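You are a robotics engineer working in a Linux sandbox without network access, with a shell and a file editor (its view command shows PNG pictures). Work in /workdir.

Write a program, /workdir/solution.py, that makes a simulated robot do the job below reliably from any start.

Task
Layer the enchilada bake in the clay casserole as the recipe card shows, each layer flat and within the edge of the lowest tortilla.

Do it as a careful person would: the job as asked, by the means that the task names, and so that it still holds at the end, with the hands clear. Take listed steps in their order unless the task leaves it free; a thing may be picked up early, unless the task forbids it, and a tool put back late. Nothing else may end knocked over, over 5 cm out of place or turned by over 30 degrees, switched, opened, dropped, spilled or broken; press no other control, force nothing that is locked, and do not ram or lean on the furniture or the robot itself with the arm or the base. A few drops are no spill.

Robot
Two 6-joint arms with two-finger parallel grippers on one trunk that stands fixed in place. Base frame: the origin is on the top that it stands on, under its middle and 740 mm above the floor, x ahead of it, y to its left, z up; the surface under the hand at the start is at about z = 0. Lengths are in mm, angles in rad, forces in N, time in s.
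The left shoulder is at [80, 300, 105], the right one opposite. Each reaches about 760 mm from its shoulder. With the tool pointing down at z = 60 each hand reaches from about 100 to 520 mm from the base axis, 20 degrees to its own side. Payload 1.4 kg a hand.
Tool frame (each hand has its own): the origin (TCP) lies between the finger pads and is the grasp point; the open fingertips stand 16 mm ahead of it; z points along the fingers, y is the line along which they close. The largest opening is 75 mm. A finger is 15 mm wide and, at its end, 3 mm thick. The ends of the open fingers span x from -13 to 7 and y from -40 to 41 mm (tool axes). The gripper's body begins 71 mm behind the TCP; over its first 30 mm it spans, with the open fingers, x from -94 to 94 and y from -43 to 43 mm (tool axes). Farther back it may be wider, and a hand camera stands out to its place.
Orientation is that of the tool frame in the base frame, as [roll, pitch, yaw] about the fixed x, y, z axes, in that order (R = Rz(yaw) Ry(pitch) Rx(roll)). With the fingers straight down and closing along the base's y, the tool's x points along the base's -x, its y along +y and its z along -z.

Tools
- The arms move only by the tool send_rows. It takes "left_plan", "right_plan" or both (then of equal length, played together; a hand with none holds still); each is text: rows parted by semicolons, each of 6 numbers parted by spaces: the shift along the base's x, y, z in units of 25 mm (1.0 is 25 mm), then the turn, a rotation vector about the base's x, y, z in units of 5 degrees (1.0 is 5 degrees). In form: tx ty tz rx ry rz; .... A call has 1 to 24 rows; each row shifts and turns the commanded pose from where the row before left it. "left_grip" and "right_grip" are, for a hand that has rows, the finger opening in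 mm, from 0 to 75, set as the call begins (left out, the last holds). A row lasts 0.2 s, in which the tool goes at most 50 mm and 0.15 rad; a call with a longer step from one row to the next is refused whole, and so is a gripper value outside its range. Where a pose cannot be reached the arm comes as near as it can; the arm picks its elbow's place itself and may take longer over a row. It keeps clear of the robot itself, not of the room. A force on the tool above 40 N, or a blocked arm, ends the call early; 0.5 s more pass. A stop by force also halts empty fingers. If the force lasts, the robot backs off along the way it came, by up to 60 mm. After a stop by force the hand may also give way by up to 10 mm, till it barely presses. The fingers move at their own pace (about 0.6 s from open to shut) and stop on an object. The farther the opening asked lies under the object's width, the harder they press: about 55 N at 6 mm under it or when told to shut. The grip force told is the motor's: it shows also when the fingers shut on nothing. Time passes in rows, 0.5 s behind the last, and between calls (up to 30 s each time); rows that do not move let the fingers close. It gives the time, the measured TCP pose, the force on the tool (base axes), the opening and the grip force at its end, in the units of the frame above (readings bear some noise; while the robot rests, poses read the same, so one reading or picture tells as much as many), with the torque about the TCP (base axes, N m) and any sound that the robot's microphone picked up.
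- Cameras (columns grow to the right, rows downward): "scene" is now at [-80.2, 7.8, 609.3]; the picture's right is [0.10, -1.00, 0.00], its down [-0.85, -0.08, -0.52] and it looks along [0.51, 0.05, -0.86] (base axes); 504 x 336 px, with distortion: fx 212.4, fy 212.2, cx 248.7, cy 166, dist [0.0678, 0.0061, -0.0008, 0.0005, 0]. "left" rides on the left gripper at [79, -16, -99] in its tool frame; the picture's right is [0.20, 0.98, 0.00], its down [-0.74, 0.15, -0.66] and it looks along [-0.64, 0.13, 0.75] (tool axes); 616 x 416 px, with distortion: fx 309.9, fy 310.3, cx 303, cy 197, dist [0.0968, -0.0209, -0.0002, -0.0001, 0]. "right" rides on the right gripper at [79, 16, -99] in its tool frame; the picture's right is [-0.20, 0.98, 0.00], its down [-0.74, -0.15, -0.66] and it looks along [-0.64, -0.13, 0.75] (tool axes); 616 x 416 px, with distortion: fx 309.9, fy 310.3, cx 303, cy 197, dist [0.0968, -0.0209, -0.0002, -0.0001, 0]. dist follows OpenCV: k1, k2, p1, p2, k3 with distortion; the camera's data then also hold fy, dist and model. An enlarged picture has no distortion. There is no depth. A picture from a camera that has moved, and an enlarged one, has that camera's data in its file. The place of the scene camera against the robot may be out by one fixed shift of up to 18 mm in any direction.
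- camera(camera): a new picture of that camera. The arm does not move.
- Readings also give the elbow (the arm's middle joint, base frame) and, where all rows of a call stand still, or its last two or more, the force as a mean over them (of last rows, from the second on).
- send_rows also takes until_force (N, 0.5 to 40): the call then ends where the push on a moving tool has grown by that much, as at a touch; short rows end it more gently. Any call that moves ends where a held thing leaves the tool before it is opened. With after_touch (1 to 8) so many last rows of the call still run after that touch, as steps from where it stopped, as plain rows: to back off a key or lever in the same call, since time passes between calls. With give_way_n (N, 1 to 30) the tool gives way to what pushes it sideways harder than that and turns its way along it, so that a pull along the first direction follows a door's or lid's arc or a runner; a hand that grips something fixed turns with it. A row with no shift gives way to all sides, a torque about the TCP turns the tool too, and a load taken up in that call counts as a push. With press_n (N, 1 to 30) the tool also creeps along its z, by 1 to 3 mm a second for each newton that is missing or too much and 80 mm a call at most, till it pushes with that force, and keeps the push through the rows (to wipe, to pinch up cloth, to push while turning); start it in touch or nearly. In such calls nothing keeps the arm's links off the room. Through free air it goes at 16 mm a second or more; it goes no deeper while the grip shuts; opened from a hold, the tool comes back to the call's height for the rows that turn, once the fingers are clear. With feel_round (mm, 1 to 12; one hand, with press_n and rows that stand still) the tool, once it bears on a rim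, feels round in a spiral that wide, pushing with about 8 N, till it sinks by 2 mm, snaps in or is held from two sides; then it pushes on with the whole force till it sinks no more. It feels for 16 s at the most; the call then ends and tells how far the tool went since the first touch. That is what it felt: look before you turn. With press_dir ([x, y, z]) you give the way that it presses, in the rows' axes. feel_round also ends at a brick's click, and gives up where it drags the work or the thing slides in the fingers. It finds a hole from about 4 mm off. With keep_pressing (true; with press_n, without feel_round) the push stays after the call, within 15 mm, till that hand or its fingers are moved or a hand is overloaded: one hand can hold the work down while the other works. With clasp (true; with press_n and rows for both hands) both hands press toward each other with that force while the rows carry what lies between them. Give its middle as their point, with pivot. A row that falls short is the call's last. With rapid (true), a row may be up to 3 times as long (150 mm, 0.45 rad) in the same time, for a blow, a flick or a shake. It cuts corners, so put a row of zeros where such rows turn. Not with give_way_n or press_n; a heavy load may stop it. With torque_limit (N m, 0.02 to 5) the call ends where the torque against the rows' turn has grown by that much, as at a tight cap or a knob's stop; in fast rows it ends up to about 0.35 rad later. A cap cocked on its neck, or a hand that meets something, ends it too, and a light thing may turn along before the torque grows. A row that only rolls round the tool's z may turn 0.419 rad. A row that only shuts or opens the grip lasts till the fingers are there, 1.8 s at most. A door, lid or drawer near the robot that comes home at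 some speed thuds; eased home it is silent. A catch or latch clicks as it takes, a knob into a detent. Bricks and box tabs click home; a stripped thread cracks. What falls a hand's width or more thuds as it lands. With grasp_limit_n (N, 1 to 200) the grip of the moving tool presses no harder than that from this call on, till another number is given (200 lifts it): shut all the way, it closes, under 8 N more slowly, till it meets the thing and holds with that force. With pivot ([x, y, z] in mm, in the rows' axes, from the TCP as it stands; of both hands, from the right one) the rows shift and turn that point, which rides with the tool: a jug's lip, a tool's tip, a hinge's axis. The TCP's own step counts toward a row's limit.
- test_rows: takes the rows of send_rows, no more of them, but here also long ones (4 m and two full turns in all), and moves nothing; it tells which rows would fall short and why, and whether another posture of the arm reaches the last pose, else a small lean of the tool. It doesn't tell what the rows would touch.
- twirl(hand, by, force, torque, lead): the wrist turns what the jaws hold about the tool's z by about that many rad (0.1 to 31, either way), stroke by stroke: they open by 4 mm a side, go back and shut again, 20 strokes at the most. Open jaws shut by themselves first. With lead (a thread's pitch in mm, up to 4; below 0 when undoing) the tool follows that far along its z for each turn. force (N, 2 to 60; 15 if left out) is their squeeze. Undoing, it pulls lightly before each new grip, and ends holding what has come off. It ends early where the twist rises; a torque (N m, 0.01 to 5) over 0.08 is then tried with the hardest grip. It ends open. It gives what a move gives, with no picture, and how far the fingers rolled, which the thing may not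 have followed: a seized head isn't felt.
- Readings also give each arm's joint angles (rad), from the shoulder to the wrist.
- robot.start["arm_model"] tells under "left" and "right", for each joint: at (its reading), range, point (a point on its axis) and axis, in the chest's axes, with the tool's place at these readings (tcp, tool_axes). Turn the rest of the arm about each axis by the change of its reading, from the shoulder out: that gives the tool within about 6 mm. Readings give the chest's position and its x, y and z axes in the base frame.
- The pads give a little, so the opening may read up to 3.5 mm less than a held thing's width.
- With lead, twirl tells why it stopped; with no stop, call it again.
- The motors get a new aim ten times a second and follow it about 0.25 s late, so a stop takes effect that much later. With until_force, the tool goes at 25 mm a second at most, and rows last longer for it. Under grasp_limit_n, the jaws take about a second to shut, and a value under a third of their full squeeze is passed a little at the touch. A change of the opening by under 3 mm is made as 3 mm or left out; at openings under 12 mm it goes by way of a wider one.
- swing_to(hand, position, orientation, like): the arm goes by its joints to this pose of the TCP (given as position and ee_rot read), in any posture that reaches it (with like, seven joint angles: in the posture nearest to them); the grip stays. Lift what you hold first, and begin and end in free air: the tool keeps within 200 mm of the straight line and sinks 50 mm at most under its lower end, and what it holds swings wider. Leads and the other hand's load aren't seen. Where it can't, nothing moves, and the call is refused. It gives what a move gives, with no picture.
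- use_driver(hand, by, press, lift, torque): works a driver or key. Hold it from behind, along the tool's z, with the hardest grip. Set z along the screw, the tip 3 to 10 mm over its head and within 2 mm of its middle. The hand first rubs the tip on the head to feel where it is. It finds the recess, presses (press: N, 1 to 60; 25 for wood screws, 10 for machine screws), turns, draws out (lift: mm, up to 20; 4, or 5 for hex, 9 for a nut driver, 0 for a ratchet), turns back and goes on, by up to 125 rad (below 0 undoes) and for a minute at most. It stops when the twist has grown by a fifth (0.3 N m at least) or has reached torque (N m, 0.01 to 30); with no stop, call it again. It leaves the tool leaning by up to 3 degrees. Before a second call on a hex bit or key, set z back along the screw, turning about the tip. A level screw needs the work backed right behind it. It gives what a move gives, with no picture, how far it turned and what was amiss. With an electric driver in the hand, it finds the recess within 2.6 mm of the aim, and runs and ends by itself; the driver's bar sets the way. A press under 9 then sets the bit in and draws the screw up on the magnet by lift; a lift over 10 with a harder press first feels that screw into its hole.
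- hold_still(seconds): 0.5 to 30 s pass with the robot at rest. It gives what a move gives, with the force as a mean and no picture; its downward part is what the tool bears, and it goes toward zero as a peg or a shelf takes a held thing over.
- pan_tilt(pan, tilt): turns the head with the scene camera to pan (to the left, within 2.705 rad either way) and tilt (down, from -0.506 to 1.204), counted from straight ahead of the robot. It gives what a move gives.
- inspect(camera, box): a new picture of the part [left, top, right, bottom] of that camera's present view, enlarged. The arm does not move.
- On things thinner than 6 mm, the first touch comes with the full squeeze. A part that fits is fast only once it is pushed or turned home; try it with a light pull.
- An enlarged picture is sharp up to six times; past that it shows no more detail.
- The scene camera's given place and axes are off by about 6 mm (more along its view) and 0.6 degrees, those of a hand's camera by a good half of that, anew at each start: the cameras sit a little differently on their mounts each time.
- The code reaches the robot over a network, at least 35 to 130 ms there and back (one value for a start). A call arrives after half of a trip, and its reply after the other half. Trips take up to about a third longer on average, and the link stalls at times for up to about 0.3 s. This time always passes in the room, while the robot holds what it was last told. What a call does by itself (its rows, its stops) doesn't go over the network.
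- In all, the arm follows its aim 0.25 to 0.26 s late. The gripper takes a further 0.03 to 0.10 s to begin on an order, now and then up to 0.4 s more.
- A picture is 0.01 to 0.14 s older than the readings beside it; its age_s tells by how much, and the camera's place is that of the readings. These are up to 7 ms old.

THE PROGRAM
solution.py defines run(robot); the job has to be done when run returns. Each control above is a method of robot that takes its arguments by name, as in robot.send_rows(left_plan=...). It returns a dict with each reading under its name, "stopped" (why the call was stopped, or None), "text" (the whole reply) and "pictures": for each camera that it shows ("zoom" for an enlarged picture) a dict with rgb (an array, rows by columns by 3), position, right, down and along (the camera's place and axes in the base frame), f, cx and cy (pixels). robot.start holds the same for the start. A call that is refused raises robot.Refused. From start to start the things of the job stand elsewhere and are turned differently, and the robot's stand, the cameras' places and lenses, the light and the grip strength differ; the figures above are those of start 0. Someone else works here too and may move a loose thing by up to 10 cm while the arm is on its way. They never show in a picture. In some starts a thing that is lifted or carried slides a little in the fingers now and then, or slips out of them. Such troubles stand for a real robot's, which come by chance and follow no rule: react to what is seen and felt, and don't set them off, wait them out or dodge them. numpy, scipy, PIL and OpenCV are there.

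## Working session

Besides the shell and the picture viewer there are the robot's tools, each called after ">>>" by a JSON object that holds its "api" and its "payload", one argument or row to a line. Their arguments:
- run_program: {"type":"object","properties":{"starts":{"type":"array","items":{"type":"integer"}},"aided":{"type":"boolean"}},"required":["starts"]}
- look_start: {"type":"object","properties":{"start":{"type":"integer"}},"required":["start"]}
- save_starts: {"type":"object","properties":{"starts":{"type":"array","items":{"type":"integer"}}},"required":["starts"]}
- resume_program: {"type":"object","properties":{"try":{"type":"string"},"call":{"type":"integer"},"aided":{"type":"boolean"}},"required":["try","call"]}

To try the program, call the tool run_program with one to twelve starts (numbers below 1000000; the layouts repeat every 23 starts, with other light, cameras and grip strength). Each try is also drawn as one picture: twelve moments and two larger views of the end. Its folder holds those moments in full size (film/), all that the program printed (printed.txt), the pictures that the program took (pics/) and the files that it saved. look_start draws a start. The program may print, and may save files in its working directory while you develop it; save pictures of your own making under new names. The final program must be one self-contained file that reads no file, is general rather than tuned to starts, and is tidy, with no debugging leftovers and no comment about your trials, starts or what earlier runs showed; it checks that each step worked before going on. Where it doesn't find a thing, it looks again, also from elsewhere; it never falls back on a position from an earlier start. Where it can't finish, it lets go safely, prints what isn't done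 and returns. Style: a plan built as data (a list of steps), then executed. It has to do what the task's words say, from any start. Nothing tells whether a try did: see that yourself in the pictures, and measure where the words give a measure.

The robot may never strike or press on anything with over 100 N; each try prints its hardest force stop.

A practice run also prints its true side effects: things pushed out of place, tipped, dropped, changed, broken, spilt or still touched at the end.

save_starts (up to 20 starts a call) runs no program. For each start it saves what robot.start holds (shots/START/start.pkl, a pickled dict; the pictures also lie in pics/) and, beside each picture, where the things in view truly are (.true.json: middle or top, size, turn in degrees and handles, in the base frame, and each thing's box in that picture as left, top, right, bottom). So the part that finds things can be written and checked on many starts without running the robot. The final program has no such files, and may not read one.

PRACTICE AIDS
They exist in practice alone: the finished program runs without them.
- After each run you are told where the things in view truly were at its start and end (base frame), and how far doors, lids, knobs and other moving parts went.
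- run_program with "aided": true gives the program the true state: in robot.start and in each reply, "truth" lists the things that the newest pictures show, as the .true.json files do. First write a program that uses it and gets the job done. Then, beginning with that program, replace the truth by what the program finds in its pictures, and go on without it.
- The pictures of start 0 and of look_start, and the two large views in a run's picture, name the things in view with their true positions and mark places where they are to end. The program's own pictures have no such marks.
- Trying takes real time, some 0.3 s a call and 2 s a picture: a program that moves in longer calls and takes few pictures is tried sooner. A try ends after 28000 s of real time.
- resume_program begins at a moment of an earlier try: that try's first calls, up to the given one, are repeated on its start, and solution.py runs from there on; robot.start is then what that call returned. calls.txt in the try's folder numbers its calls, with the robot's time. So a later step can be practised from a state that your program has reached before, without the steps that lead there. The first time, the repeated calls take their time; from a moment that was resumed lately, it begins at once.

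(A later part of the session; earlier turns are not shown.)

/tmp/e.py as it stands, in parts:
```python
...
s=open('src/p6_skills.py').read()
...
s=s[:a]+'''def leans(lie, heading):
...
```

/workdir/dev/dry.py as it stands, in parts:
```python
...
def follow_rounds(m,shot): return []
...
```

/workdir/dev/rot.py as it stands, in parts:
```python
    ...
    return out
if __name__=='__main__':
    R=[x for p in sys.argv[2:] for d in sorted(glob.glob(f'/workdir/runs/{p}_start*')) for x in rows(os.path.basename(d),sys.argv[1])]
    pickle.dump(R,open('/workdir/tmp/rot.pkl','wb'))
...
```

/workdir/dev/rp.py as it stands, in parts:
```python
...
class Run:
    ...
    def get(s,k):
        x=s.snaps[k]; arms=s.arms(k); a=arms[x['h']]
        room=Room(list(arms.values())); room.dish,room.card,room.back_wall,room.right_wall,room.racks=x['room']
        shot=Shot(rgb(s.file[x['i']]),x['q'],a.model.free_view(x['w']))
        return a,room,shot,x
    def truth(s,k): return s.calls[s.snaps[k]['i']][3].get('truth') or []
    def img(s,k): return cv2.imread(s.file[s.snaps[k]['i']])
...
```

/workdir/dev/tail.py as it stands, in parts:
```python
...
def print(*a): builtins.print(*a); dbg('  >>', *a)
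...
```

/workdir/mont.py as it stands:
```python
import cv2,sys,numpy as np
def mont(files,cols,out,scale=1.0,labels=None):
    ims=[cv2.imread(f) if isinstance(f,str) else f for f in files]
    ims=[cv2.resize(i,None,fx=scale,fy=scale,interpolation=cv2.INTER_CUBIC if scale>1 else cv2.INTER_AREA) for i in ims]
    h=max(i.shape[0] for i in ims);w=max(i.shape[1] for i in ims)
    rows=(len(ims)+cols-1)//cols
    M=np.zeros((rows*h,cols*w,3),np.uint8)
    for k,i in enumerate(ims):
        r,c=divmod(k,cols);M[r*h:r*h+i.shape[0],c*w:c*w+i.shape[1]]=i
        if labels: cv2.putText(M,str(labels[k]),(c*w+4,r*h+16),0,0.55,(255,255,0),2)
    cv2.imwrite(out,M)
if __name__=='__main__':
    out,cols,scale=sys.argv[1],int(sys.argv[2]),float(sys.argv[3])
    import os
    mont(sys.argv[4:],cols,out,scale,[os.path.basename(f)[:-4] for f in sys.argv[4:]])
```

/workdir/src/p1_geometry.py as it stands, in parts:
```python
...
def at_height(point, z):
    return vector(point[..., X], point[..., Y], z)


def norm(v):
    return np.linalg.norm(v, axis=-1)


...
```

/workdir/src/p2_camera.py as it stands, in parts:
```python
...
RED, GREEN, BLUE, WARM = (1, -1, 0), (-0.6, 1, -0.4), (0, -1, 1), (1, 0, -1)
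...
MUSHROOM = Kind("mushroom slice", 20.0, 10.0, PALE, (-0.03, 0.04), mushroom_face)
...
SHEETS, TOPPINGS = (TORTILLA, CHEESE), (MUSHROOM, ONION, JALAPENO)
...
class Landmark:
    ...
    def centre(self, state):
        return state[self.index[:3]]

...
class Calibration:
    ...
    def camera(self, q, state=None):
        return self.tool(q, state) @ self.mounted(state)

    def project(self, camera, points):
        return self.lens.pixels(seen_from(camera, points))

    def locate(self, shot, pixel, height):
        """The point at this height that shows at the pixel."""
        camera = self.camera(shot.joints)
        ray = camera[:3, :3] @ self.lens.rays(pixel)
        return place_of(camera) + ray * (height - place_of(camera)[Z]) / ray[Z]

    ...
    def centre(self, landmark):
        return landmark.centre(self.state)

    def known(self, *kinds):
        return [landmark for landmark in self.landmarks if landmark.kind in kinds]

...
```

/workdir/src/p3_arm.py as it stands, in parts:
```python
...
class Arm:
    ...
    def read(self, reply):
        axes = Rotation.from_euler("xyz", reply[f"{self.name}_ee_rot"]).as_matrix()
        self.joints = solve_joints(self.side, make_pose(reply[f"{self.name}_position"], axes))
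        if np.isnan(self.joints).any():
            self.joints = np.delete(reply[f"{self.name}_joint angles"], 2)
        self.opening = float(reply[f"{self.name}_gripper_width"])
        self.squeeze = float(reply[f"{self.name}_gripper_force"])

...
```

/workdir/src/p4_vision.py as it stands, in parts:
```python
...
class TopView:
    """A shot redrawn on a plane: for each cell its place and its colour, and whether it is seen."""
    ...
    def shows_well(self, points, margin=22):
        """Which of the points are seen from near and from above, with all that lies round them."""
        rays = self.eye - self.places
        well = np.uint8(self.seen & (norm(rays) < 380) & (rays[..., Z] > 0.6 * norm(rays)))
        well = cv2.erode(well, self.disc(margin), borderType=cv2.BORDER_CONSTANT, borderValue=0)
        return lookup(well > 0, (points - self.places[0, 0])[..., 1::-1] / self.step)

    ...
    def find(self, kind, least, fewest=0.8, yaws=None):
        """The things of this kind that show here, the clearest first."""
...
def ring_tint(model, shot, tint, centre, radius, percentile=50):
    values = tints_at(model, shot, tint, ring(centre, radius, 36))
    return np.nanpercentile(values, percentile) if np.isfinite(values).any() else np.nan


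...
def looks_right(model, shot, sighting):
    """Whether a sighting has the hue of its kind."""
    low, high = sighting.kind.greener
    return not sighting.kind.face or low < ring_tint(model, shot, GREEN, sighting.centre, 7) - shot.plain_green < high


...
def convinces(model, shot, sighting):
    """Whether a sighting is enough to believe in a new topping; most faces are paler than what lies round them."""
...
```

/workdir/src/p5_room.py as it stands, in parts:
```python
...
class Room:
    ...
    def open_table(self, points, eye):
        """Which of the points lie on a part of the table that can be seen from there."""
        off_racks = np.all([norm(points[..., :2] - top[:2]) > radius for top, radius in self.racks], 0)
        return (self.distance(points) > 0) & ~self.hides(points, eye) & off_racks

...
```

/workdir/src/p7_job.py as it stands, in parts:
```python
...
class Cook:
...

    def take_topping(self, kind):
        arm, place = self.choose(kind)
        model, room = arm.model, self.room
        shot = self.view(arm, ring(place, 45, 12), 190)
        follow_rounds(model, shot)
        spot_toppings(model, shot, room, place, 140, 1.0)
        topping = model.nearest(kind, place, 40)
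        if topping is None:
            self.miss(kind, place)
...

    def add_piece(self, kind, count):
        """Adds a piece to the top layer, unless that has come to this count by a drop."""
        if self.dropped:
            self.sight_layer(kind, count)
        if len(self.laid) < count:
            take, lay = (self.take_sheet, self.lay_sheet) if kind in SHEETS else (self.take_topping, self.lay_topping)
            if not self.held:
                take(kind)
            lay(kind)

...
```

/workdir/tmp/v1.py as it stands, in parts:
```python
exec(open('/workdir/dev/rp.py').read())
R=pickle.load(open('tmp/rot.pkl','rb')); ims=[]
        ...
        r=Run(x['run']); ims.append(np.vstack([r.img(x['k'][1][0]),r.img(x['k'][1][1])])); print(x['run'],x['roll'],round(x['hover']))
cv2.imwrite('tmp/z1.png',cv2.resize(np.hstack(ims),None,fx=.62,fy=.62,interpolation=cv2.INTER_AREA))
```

>>> {"api": "run_program", "payload": {
  "starts": [23,26,22,1,13,19,10,37],
  "aided": true
}}

```text
start 23: the program ran to its end; ended at 758 s after 451 calls; force stops 0; side effects: none; picture: runs/023_start23/film.png
truly, at the start (base frame, mm): sauced tortilla middle [258.0, 362.0, 19.0], its own corners [[303.0, 310.0, 18.0], [311.0, 406.0, 19.0], [214.0, 415.0, 19.0], [206.0, 317.0, 19.0]], 100% lying open; sauced tortilla middle [273.0, 527.0, 19.0], its own corners [[338.0, 505.0, 19.0], [295.0, 592.0, 19.0], [207.0, 550.0, 19.0], [250.0, 461.0, 19.0]], 100% lying open; sauced tortilla middle [413.0, 432.0, 19.0], its own corners [[481.0, 447.0, 19.0], [399.0, 499.0, 19.0], [347.0, 418.0, 19.0], [428.0, 364.0, 19.0]], 100% lying open; cheese slice middle [282.0, -118.0, 19.0], its own corners [[313.0, -165.0, 19.0], [328.0, -87.0, 19.0], [251.0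, -72.0, 19.0], [235.0, -150.0, 19.0]], 100% lying open; cheese slice middle [256.0, -248.0, 19.0], its own corners [[303.0, -278.0, 19.0], [285.0, -201.0, 19.0], [208.0, -218.0, 19.0], [225.0, -296.0, 19.0]], 100% lying open; cheese slice middle [230.0, -377.0, 19.0], its own corners [[286.0, -385.0, 19.0], [238.0, -323.0, 19.0], [175.0, -369.0, 19.0], [221.0, -433.0, 19.0]], 100% lying open; mushroom slice middle [544.0, -336.0, 13.0], turned 103.0 degrees; mushroom slice middle [414.0, -219.0, 13.0], turned -90.0 degrees; mushroom slice middle [414.0, -299.0, 13.0], turned -83.0 degrees; onion slice middle [511.0, -141.0, 13.0], turned -139.0 degrees; onion slice middle [498.0, -63.0, 5.0], turned -70.0 degrees; jalapeno ring middle [622.0, -341.0, 5.0], turned 172.0 degrees; jalapeno ring middle [487.0, -208.0, 13.0], turned -179.0 degrees; clay casserole middle [352.0, 129.0, 22.0], turned -96.0 degrees; filling board middle [471.0, -219.0, 4.0], turned -90.0 degrees; square slatted rack middle [339.0, 439.0, 9.0], turned -95.0 degrees
truly, at the end (base frame, mm): sauced tortilla middle [352.0, 121.0, 8.0], its own corners [[343.0, 189.0, 8.0], [283.0, 112.0, 8.0], [360.0, 52.0, 8.0], [420.0, 130.0, 8.0]], 100% lying open; sauced tortilla middle [347.0, 121.0, 19.0], its own corners [[350.0, 54.0, 14.0], [415.0, 124.0, 20.0], [345.0, 190.0, 19.0], [279.0, 118.0, 12.0]], 100% lying open; sauced tortilla middle [414.0, 432.0, 19.0], its own corners [[482.0, 447.0, 19.0], [400.0, 499.0, 19.0], [347.0, 418.0, 19.0], [428.0, 364.0, 19.0]], 100% lying open; cheese slice middle [349.0, 124.0, 23.0], its own corners [[323.0, 75.0, 25.0], [398.0, 98.0, 24.0], [376.0, 173.0, 21.0], [299.0, 151.0, 21.0]], 100% lying open; cheese slice middle [230.0, -377.0, 19.0], its own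 corners [[286.0, -385.0, 19.0], [238.0, -323.0, 19.0], [175.0, -369.0, 19.0], [221.0, -433.0, 19.0]], 100% lying open; onion slice middle [331.0, 103.0, 30.0], turned -133.0 degrees; onion slice middle [319.0, 194.0, 12.0], turned 26.0 degrees; onion slice middle [370.0, 108.0, 30.0], turned -131.0 degrees; jalapeno ring middle [487.0, -208.0, 13.0], turned -179.0 degrees; clay casserole middle [352.0, 129.0, 22.0], turned -96.0 degrees; square slatted rack middle [340.0, 439.0, 9.0], turned -95.0 degrees; long slatted rack middle [256.0, -248.0, 9.0], turned -101.0 degrees; filling board middle [471.0, -219.0, 4.0], turned -90.0 degrees
layer 3, mushroom slice 1 of 3: forced
check layer 3: 2 of 3 showed on the stack
layer 6, onion slice 1 of 3: the fingers missed the onion slice
layer 6, onion slice 2 of 3: forced
check layer 6: the onion slice has been moved
check layer 6: the fingers missed the onion slice
check layer 6: there is no room to take the onion slice
check layer 6: there is no room to take the onion slice
check layer 6: there is no room to take the onion slice
check layer 6: the onion slice has been moved
Not done: check layer 6; layer 7, tortilla 1 of 1; check layer 7; layer 8, cheese slice 1 of 1; check layer 8; layer 9, jalapeno ring 1 of 3; layer 9, jalapeno ring 2 of 3; layer 9, jalapeno ring 3 of 3; check layer 9

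start 26: the program ran to its end; ended at 366 s after 220 calls; force stops 0; side effects: none; picture: runs/023_start26/film.png
truly, at the start (base frame, mm): sauced tortilla middle [245.0, 19.0, 19.0], its own corners [[301.0, -21.0, 18.0], [284.0, 75.0, 19.0], [188.0, 59.0, 19.0], [205.0, -38.0, 19.0]], 100% lying open; sauced tortilla middle [217.0, 182.0, 19.0], its own corners [[285.0, 177.0, 19.0], [222.0, 250.0, 19.0], [148.0, 187.0, 19.0], [212.0, 113.0, 19.0]], 100% lying open; sauced tortilla middle [377.0, 125.0, 19.0], its own corners [[439.0, 157.0, 19.0], [346.0, 186.0, 19.0], [316.0, 95.0, 19.0], [408.0, 63.0, 19.0]], 100% lying open; cheese slice middle [155.0, -436.0, 19.0], its own corners [[185.0, -483.0, 19.0], [202.0, -406.0, 19.0], [125.0, -389.0, 19.0], [108.0, -467.0, 19.0]], 100% lying open; cheese slice middle [127.0, -565.0, 19.0], its own corners [[174.0, -596.0, 19.0], [157.0, -519.0, 19.0], [80.0, -534.0, 19.0], [96.0, -613.0, 19.0]], 100% lying open; cheese slice middle [99.0, -694.0, 19.0], its own corners [[155.0, -703.0, 19.0], [108.0, -640.0, 19.0], [45.0, -685.0, 19.0], [90.0, -750.0, 19.0]], 100% lying open; mushroom slice middle [422.0, -748.0, 5.0], turned -170.0 degrees; mushroom slice middle [611.0, -557.0, 5.0], turned -108.0 degrees; mushroom slice middle [487.0, -560.0, 13.0], turned -158.0 degrees; onion slice middle [467.0, -618.0, 13.0], turned -9.0 degrees; onion slice middle [304.0, -752.0, 5.0], turned -101.0 degrees; onion slice middle [362.0, -583.0, 13.0], turned -33.0 degrees; jalapeno ring middle [423.0, -372.0, 5.0], turned 113.0 degrees; jalapeno ring middle [496.0, -675.0, 13.0], turned -140.0 degrees; clay casserole middle [252.0, -216.0, 22.0], turned -92.0 degrees; long slatted rack middle [127.0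, -565.0, 9.0], turned -102.0 degrees
truly, at the end (base frame, mm): sauced tortilla middle [255.0, -215.0, 8.0], its own corners [[317.0, -244.0, 8.0], [283.0, -153.0, 8.0], [192.0, -186.0, 8.0], [226.0, -278.0, 8.0]], 100% lying open; sauced tortilla middle [219.0, 184.0, 19.0], its own corners [[288.0, 179.0, 19.0], [224.0, 252.0, 19.0], [150.0, 190.0, 19.0], [214.0, 115.0, 19.0]], 100% lying open; sauced tortilla middle [379.0, 128.0, 19.0], its own corners [[442.0, 159.0, 19.0], [349.0, 188.0, 19.0], [319.0, 97.0, 19.0], [411.0, 65.0, 19.0]], 100% lying open; cheese slice middle [155.0, -436.0, 19.0], its own corners [[185.0, -483.0, 19.0], [202.0, -406.0, 19.0], [125.0, -389.0, 19.0], [108.0, -467.0, 19.0]], 100% lying open; cheese slice middle [127.0, -565.0, 19.0], its own corners [[174.0, -596.0, 19.0], [158.0, -519.0, 19.0], [80.0, -535.0, 19.0], [97.0, -613.0, 19.0]], 100% lying open; cheese slice middle [249.0, -213.0, 10.0], its own corners [[298.0, -183.0, 10.0], [220.0, -166.0, 10.0], [203.0, -242.0, 12.0], [279.0, -261.0, 10.0]], 100% lying open; mushroom slice middle [422.0, -748.0, 5.0], turned -170.0 degrees; mushroom slice middle [611.0, -557.0, 5.0], turned -108.0 degrees; mushroom slice middle [270.0, -232.0, 16.0], turned -96.0 degrees; onion slice middle [467.0, -618.0, 13.0], turned -9.0 degrees; onion slice middle [304.0, -752.0, 5.0], turned -101.0 degrees; onion slice middle [362.0, -583.0, 13.0], turned -33.0 degrees; jalapeno ring middle [423.0, -372.0, 5.0], turned 113.0 degrees; jalapeno ring middle [609.0, -460.0, 5.0], turned -85.0 degrees; jalapeno ring middle [496.0, -675.0, 13.0], turned -140.0 degrees; clay casserole middle [252.0, -216.0, 22.0], turned -92.0 degrees
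layer 1, tortilla 1 of 1: the tortilla is not where it was
layer 3, mushroom slice 1 of 3: the mushroom slice has been moved
layer 3, mushroom slice 1 of 3: forced
layer 3, mushroom slice 2 of 3: the mushroom slice is not where it was
layer 3, mushroom slice 2 of 3: the mushroom slice is not where it was
layer 3, mushroom slice 2 of 3: the mushroom slice is not where it was
layer 3, mushroom slice 2 of 3: the mushroom slice is not where it was
layer 3, mushroom slice 2 of 3: the mushroom slice has been moved
layer 3, mushroom slice 2 of 3: the left camera can't get a view
Not done: layer 3, mushroom slice 2 of 3; layer 3, mushroom slice 3 of 3; check layer 3; layer 4, tortilla 1 of 1; check layer 4; layer 5, cheese slice 1 of 1; check layer 5; layer 6, onion slice 1 of 3; layer 6, onion slice 2 of 3; layer 6, onion slice 3 of 3; check layer 6; layer 7, tortilla 1 of 1; check layer 7; layer 8, cheese slice 1 of 1; check layer 8; layer 9, jalapeno ring 1 of 3; layer 9, jalapeno ring 2 of 3; layer 9, jalapeno ring 3 of 3; check layer 9

start 22: the program ran to its end; ended at 1704 s after 949 calls; force stops 0; side effects: none; picture: runs/023_start22/film.png
truly, at the start (base frame, mm): sauced tortilla middle [243.0, 331.0, 19.0], its own corners [[295.0, 287.0, 18.0], [288.0, 383.0, 19.0], [191.0, 377.0, 19.0], [198.0, 279.0, 19.0]], 100% lying open; sauced tortilla middle [231.0, 497.0, 19.0], its own corners [[299.0, 485.0, 19.0], [243.0, 564.0, 19.0], [163.0, 509.0, 19.0], [219.0, 428.0, 19.0]], 100% lying open; sauced tortilla middle [385.0, 425.0, 19.0], its own corners [[450.0, 450.0, 19.0], [360.0, 488.0, 19.0], [322.0, 400.0, 19.0], [410.0, 360.0, 19.0]], 100% lying open; cheese slice middle [255.0, -78.0, 19.0], its own corners [[288.0, -124.0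, 19.0], [300.0, -46.0, 19.0], [222.0, -33.0, 19.0], [210.0, -111.0, 19.0]], 100% lying open; cheese slice middle [234.0, -209.0, 19.0], its own corners [[282.0, -237.0, 19.0], [262.0, -161.0, 19.0], [186.0, -181.0, 19.0], [206.0, -258.0, 19.0]], 100% lying open; cheese slice middle [213.0, -339.0, 19.0], its own corners [[270.0, -345.0, 19.0], [219.0, -284.0, 19.0], [159.0, -333.0, 19.0], [207.0, -396.0, 19.0]], 100% lying open; mushroom slice middle [529.0, -398.0, 5.0], turned -121.0 degrees; mushroom slice middle [401.0, -321.0, 13.0], turned 30.0 degrees; mushroom slice middle [447.0, 57.0, 5.0], turned -92.0 degrees; onion slice middle [480.0, -176.0, 13.0], turned 49.0 degrees; onion slice middle [637.0, -159.0, 5.0], turned -179.0 degrees; onion slice middle [408.0, -113.0, 13.0], turned -101.0 degrees; jalapeno ring middle [461.0, -285.0, 13.0], turned -124.0 degrees; jalapeno ring middle [525.0, -279.0, 13.0], turned -113.0 degrees; jalapeno ring middle [636.0, -245.0, 5.0], turned 33.0 degrees; clay casserole middle [295.0, 127.0, 22.0], turned -89.0 degrees
truly, at the end (base frame, mm): sauced tortilla middle [291.0, 117.0, 8.0], its own corners [[290.0, 186.0, 8.0], [222.0, 117.0, 8.0], [291.0, 48.0, 8.0], [360.0, 118.0, 8.0]], 100% lying open; sauced tortilla middle [294.0, 114.0, 30.0], its own corners [[324.0, 56.0, 20.0], [350.0, 143.0, 19.0], [261.0, 174.0, 35.0], [235.0, 81.0, 22.0]], 100% lying open; sauced tortilla middle [291.0, 117.0, 18.0], its own corners [[307.0, 49.0, 21.0], [356.0, 133.0, 18.0], [274.0, 182.0, 15.0], [224.0, 101.0, 10.0]], 100% lying open; cheese slice middle [317.0, 101.0, 33.0], its own corners [[357.0, 132.0, 25.0], [285.0, 143.0, 39.0], [275.0, 66.0, 37.0], [349.0, 62.0, 12.0]], 100% lying open; jalapeno ring middle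 [269.0, 82.0, 43.0], turned -115.0 degrees; jalapeno ring middle [316.0, 107.0, 46.0], turned -52.0 degrees; jalapeno ring middle [248.0, 189.0, 21.0], turned -88.0 degrees; clay casserole middle [295.0, 127.0, 22.0], turned -89.0 degrees; square slatted rack middle [311.0, 420.0, 9.0], turned -86.0 degrees; long slatted rack middle [237.0, -210.0, 9.0], turned -100.0 degrees; filling board middle [472.0, -218.0, 4.0], turned -90.0 degrees
layer 3, mushroom slice 1 of 3: forced
check layer 3: 2 of 3 showed on the stack
layer 6, onion slice 2 of 3: the onion slice has been moved
layer 6, onion slice 2 of 3: forced
layer 6, onion slice 3 of 3: the fingers missed the onion slice
layer 6, onion slice 3 of 3: the right arm fell short
check layer 6: 2 of 3 showed on the stack
layer 8, cheese slice 1 of 1: put back
layer 8, cheese slice 1 of 1: no cheese slice is to be seen
layer 8, cheese slice 1 of 1: the cheese slice is not where it was
layer 8, cheese slice 1 of 1: the cheese slice has slipped from the fingers
layer 9, jalapeno ring 1 of 3: the jalapeno ring is not where it was
layer 9, jalapeno ring 1 of 3: the jalapeno ring has been moved
layer 9, jalapeno ring 1 of 3: the jalapeno ring is not where it was
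layer 9, jalapeno ring 2 of 3: the jalapeno ring has been moved
layer 9, jalapeno ring 2 of 3: the jalapeno ring is not where it was
layer 9, jalapeno ring 2 of 3: the jalapeno ring is not where it was
layer 9, jalapeno ring 2 of 3: the jalapeno ring is not where it was
layer 9, jalapeno ring 3 of 3: forced
check layer 9: no jalapeno ring is to be seen

start 1: the program ran to its end; ended at 769 s after 459 calls; force stops 0; side effects: none; picture: runs/023_start1/film.png
truly, at the start (base frame, mm): sauced tortilla middle [287.0, 246.0, 19.0], its own corners [[344.0, 208.0, 18.0], [325.0, 303.0, 19.0], [229.0, 284.0, 19.0], [249.0, 188.0, 19.0]], 100% lying open; sauced tortilla middle [253.0, 408.0, 19.0], its own corners [[322.0, 405.0, 19.0], [256.0, 476.0, 19.0], [184.0, 411.0, 19.0], [251.0, 338.0, 19.0]], 100% lying open; sauced tortilla middle [415.0, 357.0, 19.0], its own corners [[477.0, 390.0, 19.0], [382.0, 416.0, 19.0], [356.0, 324.0, 19.0], [449.0, 295.0, 19.0]], 100% lying open; cheese slice middle [222.0, -195.0, 19.0], its own corners [[259.0, -238.0, 19.0], [264.0, -159.0, 19.0], [185.0, -153.0, 19.0], [180.0, -232.0, 19.0]], 100% lying open; cheese slice middle [213.0, -327.0, 19.0], its own corners [[263.0, -351.0, 19.0], [236.0, -277.0, 19.0], [162.0, -303.0, 19.0], [188.0, -378.0, 19.0]], 100% lying open; cheese slice middle [203.0, -459.0, 19.0], its own corners [[260.0, -460.0, 19.0], [204.0, -403.0, 19.0], [148.0, -458.0, 19.0], [202.0, -515.0, 19.0]], 100% lying open; mushroom slice middle [490.0, -79.0, 5.0], turned 143.0 degrees; mushroom slice middle [406.0, -265.0, 13.0], turned -119.0 degrees; mushroom slice middle [527.0, -517.0, 5.0], turned 32.0 degrees; onion slice middle [444.0, -200.0, 13.0], turned 30.0 degrees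; onion slice middle [634.0, -253.0, 5.0], turned 106.0 degrees; onion slice middle [410.0, -401.0, 13.0], turned -137.0 degrees; jalapeno ring middle [651.0, -343.0, 5.0], turned -22.0 degrees; jalapeno ring middle [597.0, -478.0, 5.0], turned 107.0 degrees; jalapeno ring middle [563.0, -321.0, 11.0], turned 77.0 degrees; clay casserole middle [284.0, 20.0, 22.0], turned -93.0 degrees
truly, at the end (base frame, mm): sauced tortilla middle [277.0, 13.0, 31.0], its own corners [[315.0, 65.0, 21.0], [224.0, 54.0, 26.0], [235.0, -42.0, 32.0], [331.0, -28.0, 30.0]], 100% lying open; sauced tortilla middle [273.0, 14.0, 8.0], its own corners [[281.0, -54.0, 8.0], [341.0, 22.0, 8.0], [266.0, 81.0, 15.0], [204.0, 6.0, 8.0]], 100% lying open; sauced tortilla middle [273.0, 11.0, 19.0], its own corners [[322.0, -36.0, 11.0], [320.0, 58.0, 14.0], [225.0, 59.0, 17.0], [224.0, -39.0, 18.0]], 100% lying open; cheese slice middle [274.0, 23.0, 37.0], its own corners [[224.0, -3.0, 36.0], [299.0, -26.0, 38.0], [323.0, 48.0, 31.0], [247.0, 73.0, 36.0]], 100% lying open; jalapeno ring middle [257.0, -13.0, 45.0], turned 128.0 degrees; clay casserole middle [284.0, 20.0, 22.0], turned -93.0 degrees; long slatted rack middle [212.0, -327.0, 9.0], turned -94.0 degrees; square slatted rack middle [342.0, 336.0, 9.0], turned -79.0 degrees; filling board middle [471.0, -319.0, 4.0], turned -90.0 degrees
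The bake is layered.

start 13: the program ran to its end; ended at 859 s after 481 calls; force stops 0; side effects: none; picture: runs/023_start13/film.png
truly, at the start (base frame, mm): sauced tortilla middle [218.0, 320.0, 19.0], its own corners [[266.0, 271.0, 18.0], [267.0, 368.0, 19.0], [170.0, 370.0, 19.0], [169.0, 272.0, 19.0]], 100% lying open; sauced tortilla middle [220.0, 486.0, 19.0], its own corners [[287.0, 469.0, 19.0], [238.0, 552.0, 19.0], [153.0, 504.0, 19.0], [203.0, 419.0, 19.0]], 100% lying open; sauced tortilla middle [367.0, 401.0, 19.0], its own corners [[435.0, 421.0, 19.0], [348.0, 466.0, 19.0], [302.0, 382.0, 19.0], [387.0, 334.0, 19.0]], 100% lying open; cheese slice middle [265.0, -87.0, 19.0], its own corners [[301.0, -130.0, 19.0], [308.0, -52.0, 19.0], [229.0, -44.0, 19.0], [222.0, -123.0, 19.0]], 100% lying open; cheese slice middle [241.0, -350.0, 19.0], its own corners [[298.0, -353.0, 19.0], [243.0, -295.0, 19.0], [186.0, -348.0, 19.0], [239.0, -407.0, 19.0]], 100% lying open; mushroom slice middle [448.0, -404.0, 5.0], turned -105.0 degrees; mushroom slice middle [414.0, -147.0, 13.0], turned 170.0 degrees; mushroom slice middle [637.0, -171.0, 5.0], turned 121.0 degrees; onion slice middle [576.0, -398.0, 5.0], turned 33.0 degrees; onion slice middle [461.0, 37.0, 5.0], turned -143.0 degrees; onion slice middle [450.0, -275.0, 13.0], turned 152.0 degrees; jalapeno ring middle [505.0, -223.0, 13.0], turned 14.0 degrees; jalapeno ring middle [677.0, -282.0, 5.0], turned 18.0 degrees; jalapeno ring middle [529.0, -337.0, 13.0], turned -104.0 degrees; clay casserole middle [318.0, 118.0, 22.0], turned -90.0 degrees; filling board middle [471.0, -219.0, 4.0], turned -90.0 degrees
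truly, at the end (base frame, mm): sauced tortilla middle [314.0, 115.0, 8.0], its own corners [[305.0, 183.0, 8.0], [246.0, 106.0, 8.0], [323.0, 47.0, 8.0], [383.0, 124.0, 8.0]], 100% lying open; sauced tortilla middle [315.0, 110.0, 32.0], its own corners [[255.0, 140.0, 31.0], [284.0, 50.0, 29.0], [375.0, 81.0, 23.0], [346.0, 171.0, 29.0]], 100% lying open; sauced tortilla middle [315.0, 112.0, 19.0], its own corners [[341.0, 50.0, 9.0], [378.0, 138.0, 18.0], [289.0, 175.0, 22.0], [252.0, 85.0, 14.0]], 100% lying open; cheese slice middle [308.0, 116.0, 23.0], its own corners [[282.0, 67.0, 24.0], [357.0, 90.0, 24.0], [333.0, 166.0, 21.0], [258.0, 142.0, 20.0]], 100% lying open; cheese slice middle [310.0, 116.0, 38.0], its own corners [[278.0, 70.0, 40.0], [355.0, 84.0, 37.0], [342.0, 161.0, 35.0], [264.0, 149.0, 37.0]], 100% lying open; onion slice middle [299.0, 144.0, 30.0], turned -138.0 degrees; jalapeno ring middle [295.0, 88.0, 45.0], turned 59.0 degrees; jalapeno ring middle [302.0, 151.0, 45.0], turned 81.0 degrees; jalapeno ring middle [345.0, 113.0, 45.0], turned -46.0 degrees; clay casserole middle [318.0, 118.0, 22.0], turned -90.0 degrees; square slatted rack middle [293.0, 404.0, 9.0], turned -91.0 degrees; long slatted rack middle [253.0, -219.0, 9.0], turned -95.0 degrees; filling board middle [471.0, -219.0, 4.0], turned -90.0 degrees
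layer 9, jalapeno ring 3 of 3: the fingers missed the jalapeno ring
The bake is layered.

start 19: the program ran to its end; ended at 775 s after 442 calls; force stops 0; side effects: none; picture: runs/023_start19/film.png
truly, at the start (base frame, mm): sauced tortilla middle [225.0, 250.0, 19.0], its own corners [[267.0, 197.0, 18.0], [279.0, 293.0, 19.0], [182.0, 305.0, 19.0], [170.0, 208.0, 19.0]], 100% lying open; sauced tortilla middle [244.0, 415.0, 19.0], its own corners [[308.0, 391.0, 19.0], [268.0, 479.0, 19.0], [179.0, 440.0, 19.0], [219.0, 350.0, 19.0]], 100% lying open; sauced tortilla middle [381.0, 316.0, 19.0], its own corners [[450.0, 328.0, 19.0], [369.0, 383.0, 19.0], [315.0, 303.0, 19.0], [394.0, 247.0, 19.0]], 100% lying open; cheese slice middle [265.0, -200.0, 19.0], its own corners [[300.0, -244.0, 19.0], [308.0, -165.0, 19.0], [230.0, -156.0, 19.0], [221.0, -236.0, 19.0]], 100% lying open; cheese slice middle [251.0, -332.0, 19.0], its own corners [[300.0, -357.0, 19.0], [276.0, -282.0, 19.0], [201.0, -306.0, 19.0], [225.0, -382.0, 19.0]], 100% lying open; cheese slice middle [237.0, -463.0, 19.0], its own corners [[293.0, -466.0, 19.0], [240.0, -408.0, 19.0], [181.0, -460.0, 19.0], [233.0, -519.0, 19.0]], 100% lying open; mushroom slice middle [443.0, -221.0, 13.0], turned -2.0 degrees; mushroom slice middle [386.0, -123.0, 5.0], turned -92.0 degrees; mushroom slice middle [414.0, -399.0, 13.0], turned -83.0 degrees; onion slice middle [492.0, -2.0, 5.0], turned 117.0 degrees; onion slice middle [406.0, -496.0, 5.0], turned 128.0 degrees; onion slice middle [474.0, -359.0, 13.0], turned 112.0 degrees; jalapeno ring middle [522.0, -353.0, 13.0], turned 84.0 degrees; jalapeno ring middle [660.0, -354.0, 5.0], turned -146.0 degrees; jalapeno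 ring middle [628.0, -463.0, 5.0], turned -7.0 degrees; clay casserole middle [336.0, 25.0, 22.0], turned -93.0 degrees
truly, at the end (base frame, mm): sauced tortilla middle [337.0, 28.0, 8.0], its own corners [[343.0, 96.0, 8.0], [269.0, 34.0, 9.0], [331.0, -41.0, 8.0], [406.0, 21.0, 8.0]], 100% lying open; sauced tortilla middle [338.0, 24.0, 32.0], its own corners [[282.0, 62.0, 31.0], [299.0, -30.0, 26.0], [394.0, -13.0, 24.0], [376.0, 80.0, 28.0]], 100% lying open; sauced tortilla middle [339.0, 32.0, 19.0], its own corners [[409.0, 25.0, 20.0], [345.0, 99.0, 16.0], [273.0, 38.0, 13.0], [332.0, -36.0, 13.0]], 100% lying open; cheese slice middle [335.0, 32.0, 38.0], its own corners [[282.0, 13.0, 38.0], [353.0, -20.0, 34.0], [388.0, 51.0, 37.0], [316.0, 85.0, 39.0]], 100% lying open; jalapeno ring middle [319.0, 6.0, 45.0], turned 137.0 degrees; jalapeno ring middle [372.0, 23.0, 45.0], turned -96.0 degrees; jalapeno ring middle [328.0, 62.0, 45.0], turned 62.0 degrees; clay casserole middle [336.0, 25.0, 22.0], turned -93.0 degrees; long slatted rack middle [251.0, -331.0, 9.0], turned -96.0 degrees; square slatted rack middle [308.0, 327.0, 9.0], turned -97.0 degrees; filling board middle [471.0, -319.0, 4.0], turned -90.0 degrees
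The bake is layered.

start 10: the program ran to its end; ended at 825 s after 488 calls; force stops 0; side effects: none; picture: runs/023_start10/film.png
truly, at the start (base frame, mm): sauced tortilla middle [223.0, 244.0, 19.0], its own corners [[276.0, 199.0, 18.0], [268.0, 296.0, 19.0], [171.0, 289.0, 19.0], [179.0, 191.0, 19.0]], 100% lying open; sauced tortilla middle [210.0, 409.0, 19.0], its own corners [[278.0, 398.0, 19.0], [221.0, 476.0, 19.0], [141.0, 420.0, 19.0], [199.0, 340.0, 19.0]], 100% lying open; sauced tortilla middle [364.0, 339.0, 19.0], its own corners [[429.0, 364.0, 19.0], [339.0, 402.0, 19.0], [301.0, 313.0, 19.0], [390.0, 274.0, 19.0]], 100% lying open; cheese slice middle [221.0, -192.0, 19.0], its own corners [[257.0, -235.0, 19.0], [263.0, -156.0, 19.0], [184.0, -149.0, 19.0], [178.0, -229.0, 19.0]], 100% lying open; cheese slice middle [210.0, -324.0, 19.0], its own corners [[260.0, -348.0, 19.0], [234.0, -274.0, 19.0], [159.0, -299.0, 19.0], [185.0, -375.0, 19.0]], 100% lying open; cheese slice middle [199.0, -455.0, 19.0], its own corners [[256.0, -457.0, 19.0], [201.0, -400.0, 19.0], [144.0, -454.0, 19.0], [198.0, -512.0, 19.0]], 100% lying open; mushroom slice middle [460.0, 33.0, 5.0], turned -78.0 degrees; mushroom slice middle [433.0, -246.0, 13.0], turned -25.0 degrees; mushroom slice middle [646.0, -469.0, 5.0], turned 59.0 degrees; onion slice middle [487.0, -177.0, 5.0], turned -114.0 degrees; onion slice middle [558.0, -387.0, 13.0], turned -61.0 degrees; onion slice middle [604.0, -317.0, 5.0], turned 140.0 degrees; jalapeno ring middle [464.0, -31.0, 5.0], turned -62.0 degrees; jalapeno ring middle [434.0, -502.0, 5.0], turned 90.0 degrees; clay casserole middle [300.0, 29.0, 22.0], turned -92.0 degrees; square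 slatted rack middle [290.0, 332.0, 9.0], turned -85.0 degrees
truly, at the end (base frame, mm): sauced tortilla middle [286.0, 28.0, 8.0], its own corners [[324.0, 85.0, 8.0], [229.0, 67.0, 8.0], [247.0, -29.0, 8.0], [343.0, -11.0, 8.0]], 100% lying open; sauced tortilla middle [292.0, 38.0, 32.0], its own corners [[231.0, 67.0, 31.0], [263.0, -23.0, 35.0], [354.0, 8.0, 30.0], [319.0, 97.0, 18.0]], 100% lying open; sauced tortilla middle [285.0, 26.0, 19.0], its own corners [[241.0, -29.0, 20.0], [337.0, -16.0, 13.0], [327.0, 78.0, 18.0], [232.0, 69.0, 15.0]], 100% lying open; cheese slice middle [285.0, 32.0, 38.0], its own corners [[237.0, 4.0, 36.0], [312.0, -16.0, 34.0], [334.0, 60.0, 37.0], [257.0, 81.0, 38.0]], 100% lying open; jalapeno ring middle [267.0, 1.0, 45.0], turned -125.0 degrees; jalapeno ring middle [316.0, 23.0, 46.0], turned -78.0 degrees; jalapeno ring middle [272.0, 60.0, 45.0], turned -120.0 degrees; clay casserole middle [300.0, 29.0, 22.0], turned -92.0 degrees; long slatted rack middle [210.0, -325.0, 9.0], turned -95.0 degrees; square slatted rack middle [290.0, 334.0, 9.0], turned -85.0 degrees; filling board middle [471.0, -319.0, 4.0], turned -90.0 degrees
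layer 9, jalapeno ring 2 of 3: the fingers missed the jalapeno ring
The bake is layered.

start 37: the program ran to its end; ended at 760 s after 445 calls; force stops 0; side effects: none; picture: runs/023_start37/film.png
truly, at the start (base frame, mm): sauced tortilla middle [255.0, 273.0, 19.0], its own corners [[313.0, 236.0, 18.0], [291.0, 331.0, 19.0], [196.0, 310.0, 19.0], [218.0, 214.0, 19.0]], 100% lying open; sauced tortilla middle [218.0, 435.0, 19.0], its own corners [[286.0, 433.0, 19.0], [219.0, 503.0, 19.0], [148.0, 436.0, 19.0], [216.0, 365.0, 19.0]], 100% lying open; sauced tortilla middle [380.0, 387.0, 19.0], its own corners [[441.0, 422.0, 19.0], [346.0, 446.0, 19.0], [321.0, 353.0, 19.0], [415.0, 326.0, 19.0]], 100% lying open; cheese slice middle [265.0, -181.0, 19.0], its own corners [[299.0, -225.0, 19.0], [309.0, -146.0, 19.0], [230.0, -136.0, 19.0], [221.0, -215.0, 19.0]], 100% lying open; cheese slice middle [249.0, -312.0, 19.0], its own corners [[298.0, -338.0, 19.0], [275.0, -263.0, 19.0], [199.0, -285.0, 19.0], [223.0, -362.0, 19.0]], 100% lying open; cheese slice middle [233.0, -443.0, 19.0], its own corners [[290.0, -447.0, 19.0], [237.0, -388.0, 19.0], [178.0, -439.0, 19.0], [230.0, -499.0, 19.0]], 100% lying open; mushroom slice middle [461.0, -73.0, 5.0], turned -21.0 degrees; mushroom slice middle [427.0, -499.0, 5.0], turned 76.0 degrees; mushroom slice middle [543.0, -261.0, 13.0], turned -20.0 degrees; onion slice middle [620.0, -205.0, 5.0], turned -156.0 degrees; onion slice middle [617.0, -372.0, 5.0], turned -24.0 degrees; onion slice middle [520.0, -485.0, 5.0], turned -62.0 degrees; jalapeno ring middle [447.0, -159.0, 5.0], turned -131.0 degrees; jalapeno ring middle [389.0, -145.0, 5.0], turned 121.0 degrees; jalapeno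 ring middle [507.0, -378.0, 13.0], turned -180.0 degrees; clay casserole middle [321.0, 26.0, 22.0], turned -90.0 degrees
truly, at the end (base frame, mm): sauced tortilla middle [318.0, 30.0, 8.0], its own corners [[348.0, 91.0, 8.0], [257.0, 60.0, 10.0], [288.0, -32.0, 8.0], [380.0, -1.0, 8.0]], 100% lying open; sauced tortilla middle [317.0, 34.0, 32.0], its own corners [[265.0, 75.0, 26.0], [275.0, -19.0, 34.0], [371.0, -7.0, 29.0], [358.0, 88.0, 25.0]], 100% lying open; sauced tortilla middle [320.0, 39.0, 19.0], its own corners [[382.0, 8.0, 20.0], [348.0, 98.0, 8.0], [260.0, 68.0, 16.0], [289.0, -24.0, 20.0]], 100% lying open; cheese slice middle [319.0, 33.0, 38.0], its own corners [[280.0, -7.0, 40.0], [359.0, -5.0, 37.0], [358.0, 74.0, 33.0], [278.0, 73.0, 37.0]], 100% lying open; jalapeno ring middle [349.0, 25.0, 45.0], turned -93.0 degrees; jalapeno ring middle [298.0, 9.0, 45.0], turned 139.0 degrees; jalapeno ring middle [303.0, 60.0, 45.0], turned -107.0 degrees; clay casserole middle [321.0, 26.0, 22.0], turned -90.0 degrees; square slatted rack middle [306.0, 369.0, 9.0], turned -77.0 degrees; long slatted rack middle [249.0, -312.0, 9.0], turned -97.0 degrees; filling board middle [471.0, -319.0, 4.0], turned -90.0 degrees
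The bake is layered.
```

```bash
cd /workdir && sed -n '2,22p' runs/023_start26/dbg.txt | cut -c1-210; echo ...; sed -n '/== layer 3, mushroom slice 1/,$p' runs/023_start26/dbg.txt | cut -c1-150 | head -32
```

```text
   card 0.75
   wall 0.42
   wall 0.57
   l: to[0,2] to[1,1] to[2,1] ca[2,2] r: ch[6,3] to[-125,-582] ca[1,8] to[-1,8] to[-4,6] to[-5,7] card [506,-196] walls -812.0 695.0
== layer 1, tortilla 1 of 1 t 78 cpu 10
  >> layer 1, tortilla 1 of 1: the tortilla is not where it was
   grip 14 -> 14.0 tip [73.1,-554.8,209.0] hd -77 p 54 0.1
   slats 10 gap -4.600000000000001 racks [-102.0, -80.0] to[3,7]
   edge right [248,26,19] hd 10 p 57 r -90 off [-48.5,-3.0,-1.0] w 35 spare 4.8
   grip 0 -> 1.6 tip [196.4,17.4,17.5] hd 43 p 53 54.0
   held [-52.2,-0.6,9.0] tip [236,24,154] 1.6
   grip 12 -> 11.7 tip [203.7,-225.1,14.6] hd 71 p 65 0.0
== check layer 1 t 147 cpu 14
   laid [0,0] views 1 strays 0
   RESULT dish [2,10] off [1.7,0.7] h 9.0 [2,1,8] top 14.0 open 1.0
== layer 2, cheese slice 1 of 1 t 150 cpu 14
   slats -12 gap 12.25 racks [-102.0, -80.0] ch[1,9]
   edge right [100,-685,19] hd 340 p 57 r 90 off [-37.1,3.0,-1.0] w 35 spare 5.0
   grip 0 -> 1.6 tip [64.2,-670.2,18.0] hd -53 p 52 54.1
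   held [-45.2,4.9,9.0] tip [101,-684,128] 1.6
   grip 12 -> 11.7 tip [211.3,-215.7,18.8] hd -30 p 65 0.1
...
== layer 3, mushroom slice 1 of 3 t 208 cpu 17
   card 0.78
   pinch right [485,-550,18] mu[-2,10,0] tilt [0,0] turn 91 hd 295 p 72 r 0 off [1.0,0.0,-7.1] w 56 clear [44]
  >> layer 3, mushroom slice 1 of 3: the mushroom slice has been moved
   card 0.73
   pinch right [459,-486,18] mu[1,9,0] tilt [0,0] turn 91 hd 295 p 72 r 0 off [1.0,0.0,-7.2] w 56 clear [51]
   grip 0 -> 32.0 tip [458.4,-484.7,7.2] hd -64 p 72 5.3
   held [-0.3,0.0,-10.2] 32.0
   FAULT mushroom slice 1
   grip 42 -> 41.7 tip [269.6,-221.2,80.4] hd -4 p 72 0.1
  >> layer 3, mushroom slice 1 of 3: forced
   laid [17,-16] views 1 strays 0
== layer 3, mushroom slice 2 of 3 t 279 cpu 31
  >> layer 3, mushroom slice 2 of 3: the mushroom slice is not where it was
   grip 14 -> 14.0 tip [603.1,-573.5,75.7] hd -26 p 53 0.2
  >> layer 3, mushroom slice 2 of 3: the mushroom slice is not where it was
   grip 14 -> 14.0 tip [597.9,-570.5,66.7] hd -25 p 54 0.0
  >> layer 3, mushroom slice 2 of 3: the mushroom slice is not where it was
   grip 14 -> 14.0 tip [602.5,-564.1,69.9] hd -23 p 54 0.0
  >> layer 3, mushroom slice 2 of 3: the mushroom slice is not where it was
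   grip 14 -> 14.0 tip [598.8,-567.1,70.2] hd -24 p 55 0.0
   card 0.54
   pinch right [605,-550,10] mu[-6,7,0] tilt [0,0] turn 83 hd 335 p 52 r 0 off [10.4,-0.5,-5.3] w 56 clear [33]
  >> layer 3, mushroom slice 2 of 3: the mushroom slice has been moved
  >> layer 3, mushroom slice 2 of 3: the left camera can't get a view
   grip 14 -> 14.0 tip [596.5,-585.7,126.7] hd -25 p 54 0.0
== let go t 361 cpu 46
== take the hands away t 361 cpu 46
  >> Not done: layer 3, mushroom slice 2 of 3; layer 3, mushroom slice 3 of 3; check layer 3; layer 4, tortilla 1 of 1; check layer 4; layer 5, cheese
end 366.4 calls 220 pics 57 cpu 46
```

```bash
cd /workdir && cat > tmp/v2.py <<'E'
exec(open('/workdir/dev/rp.py').read())
r=Run('023_start26'); ims=[]; P=np.array([605,-550,10.])
for k,x in enumerate(r.snaps):
    if 'slice 2' in x['step'] and 'mush' in x['step']:
        a,room,shot,x=r.get(k); m=a.model
        if x['fn'][1] in('take_topping','add_piece'): follow_rounds(m,shot)
        v=TopView(m,shot,at_height(P,14),60,1.0,.3); v.seen&=room.open_table(v.places,v.eye)
        S=[s for s in v.find(MUSHROOM,.15) if norm(s.centre-P)<25]
        print(k,x['fn'][1][:8],[m.centre(l) for l in m.known(MUSHROOM)],'eye',v.eye,[(round(float(s.score),2),round(float(ring_tint(m,shot,GREEN,s.centre,7)-shot.plain_green),3),bool(convinces(m,shot,s))) for s in S[:1]],v.shows_well(P))
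        if len(ims)<6:
            im=r.img(k); p=m.project(m.camera(shot.joints),P[None])[0]; cv2.circle(im,tuple(int(v) for v in p),30,(255,0,0),1); ims.append(im)
cv2.imwrite('tmp/z1.png',cv2.resize(np.vstack([np.hstack(ims[:3]),np.hstack(ims[3:6])]),None,fx=.7,fy=.7,interpolation=cv2.INTER_AREA))
E
python3 tmp/v2.py
```

```text
45 take_top [array([ 605.6, -545.4,   10. ])] eye [ 595.1 -492.5  191.3] [(0.3, 0.008, False)] True
46 search [] eye [ 517.7 -483.4  247.2] [(0.45, 0.004, True)] True
47 take_top [array([ 606. , -541.6,   10. ])] eye [ 592.1 -492.5  185.2] [(0.3, 0.007, False)] True
48 search [] eye [ 550.2 -402.5  303.7] [(0.53, -0.001, True)] True
49 take_top [array([ 609.3, -539.6,   10. ])] eye [ 595.6 -485.5  188.7] [(0.32, 0.005, False)] True
50 search [] eye [ 505.3 -444.1  226.7] [(0.47, -0.001, True)] True
51 take_top [array([ 605.8, -541.4,   10. ])] eye [ 592.6 -489.6  189. ] [(0.3, 0.005, False)] True
52 search [] eye [ 416.6 -503.5  196.5] [(0.4, -0.001, False)] True
53 search [] eye [ 452.6 -665.7  228.5] [(0.47, 0.005, True)] True
54 take_top [array([ 602.1, -553.7,   10. ])] eye [ 527.2 -595.6  179.2] [(0.39, 0.001, False)] True
55 add_piec [array([ 604.8, -549.8,    9.8])] eye [ 481.4 -476.3   93.1] [] False
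56 search [] eye [ 590.5 -507.1  243.8] [(0.44, 0.008, True)] True
```

View /workdir/tmp/z1.png

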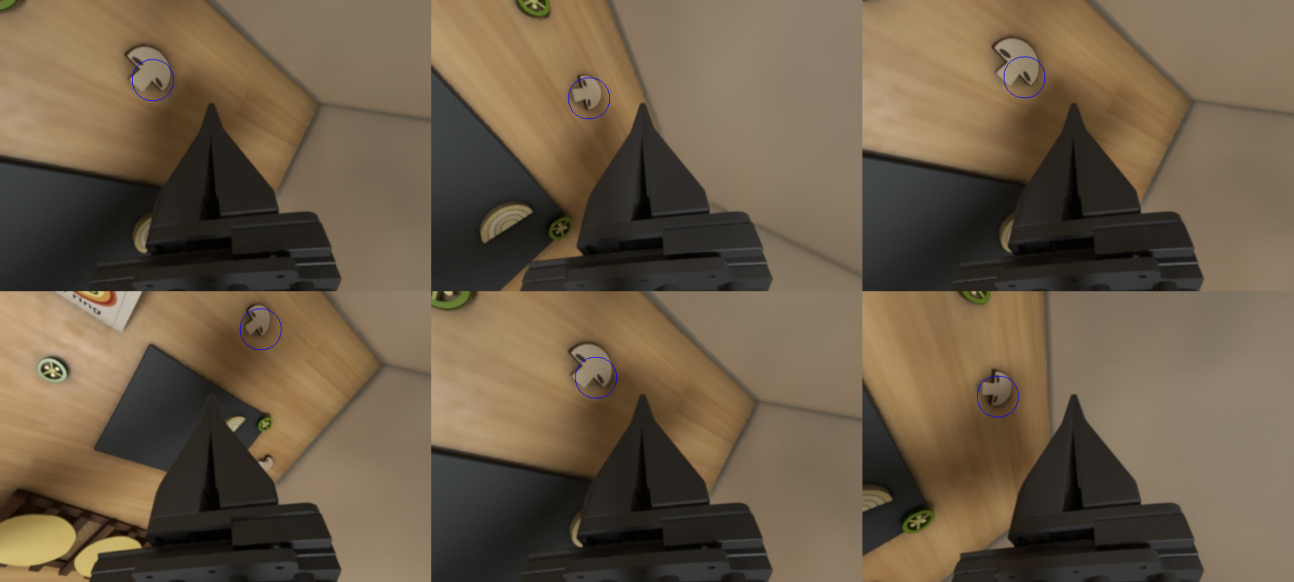

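```bash
cd /workdir && cat > tmp/v3.py <<'E'
exec(open('/workdir/dev/rp.py').read())
import multiprocessing as mp
def one(name):
    r=Run(name); out=[]
    for k,x in enumerate(r.snaps):
        if 'take_topping' not in x['fn'][:2] or not x['step'].startswith('layer'): continue
        kind=next(K for K in TOPPINGS if K.name in x['step'])
        if not kind.face: continue
        a,room,shot,x=r.get(k); m=a.model; close=x['fn'][0]=='view'
        if close: follow_rounds(m,shot)
        cam=m.camera(shot.joints); c=m.locate(shot,m.lens.size*[.5,.3],10) if close else a.tip
        L=sorted(m.known(kind),key=lambda l:norm((m.centre(l)-c)[:2]))
        if not L: continue
        l=L[0]; T=[t for t in r.truth(k) if kind.name[:4] in t['name'] and norm((t['centre']-m.centre(l))[:2])<25]
        if not T or norm((m.centre(l)-c)[:2])>170: continue
        row=[]
        for step in (1.0,1.5,2.0):
            if close: v=TopView(m,shot,at_height(m.centre(l),14),60,step,.3); S=v.find(kind,.1)
            else: v=TopView(m,shot,m.centre(l),55,step,.15,l.lie.slope); S=v.find(kind,.1,yaws=l.yaw+np.radians([-12,0,12]))
            S=[s for s in S if norm((s.centre-m.centre(l))[:2])<22]
            row.append((S[0].score,S[0].centre,looks_right(m,shot,S[0])) if S else (0,np.full(3,np.nan),False))
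        ray=v.eye-m.centre(l)
        out.append((name,k,kind.name[:4],close,row,ray[2]/norm(ray),norm(ray)))
    return out
if __name__=='__main__':
    N=[os.path.basename(d) for p in ('020','023') for d in sorted(glob.glob(f'/workdir/runs/{p}_start*'))]
    R=sum(mp.Pool(2).map(one,N),[]); pickle.dump(R,open('tmp/v3.pkl','wb')); np.set_printoptions(precision=2)
    for kd in ('mush','onio'):
        for close in (True,False):
            Q=[x for x in R if x[2]==kd and x[3]==close]; s=np.array([[y[0] for y in x[4]] for x in Q]); d=np.array([[norm(y[1]-x[4][0][1]) for y in x[4][1:]] for x in Q])
            print(kd,close,len(Q),*np.percentile(s,[0,5,15,50],axis=0).T,'shift',*np.nanpercentile(d,[50,90],axis=0).T,'hue fail',sum(not x[4][1][2] for x in Q))
    for x in R:
        if x[4][0][0]<.31 and not x[3]: print(x[0],x[1],x[2],np.array([y[0] for y in x[4]]),round(x[5],2),round(x[6]))
E
python3 tmp/v3.py 2>&1 | grep -v Warn
```

```text
mush True 67 [0.3  0.32 0.41 0.51] [0.36 0.38 0.46 0.54] [0.4  0.42 0.47 0.53] shift [0.15 0.36] [0.28 1.03] hue fail 0
mush False 64 [0.   0.36 0.44 0.51] [0.19 0.41 0.47 0.54] [0.   0.41 0.48 0.56] shift [0.11 0.23] [0.21 1.14] hue fail 0
onio True 61 [0.37 0.38 0.41 0.51] [0.4  0.43 0.45 0.51] [0.38 0.43 0.46 0.52] shift [0.25 0.54] [0.41 0.73] hue fail 0
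onio False 63 [0.   0.31 0.38 0.51] [0.   0.36 0.42 0.52] [0.   0.39 0.45 0.55] shift [0.37 0.92] [0.68 2.14] hue fail 1
020_start11 86 onio [0.31 0.42 0.5 ] 0.63 167
020_start16 98 onio [0.27 0.37 0.44] 0.67 173
020_start16 101 onio [0 0 0] 0.73 173
020_start22 34 mush [0.19 0.25 0.32] 0.56 171
020_start22 42 mush [0.   0.19 0.  ] 0.43 171
020_start22 80 onio [0.31 0.3  0.31] 0.7 171
```

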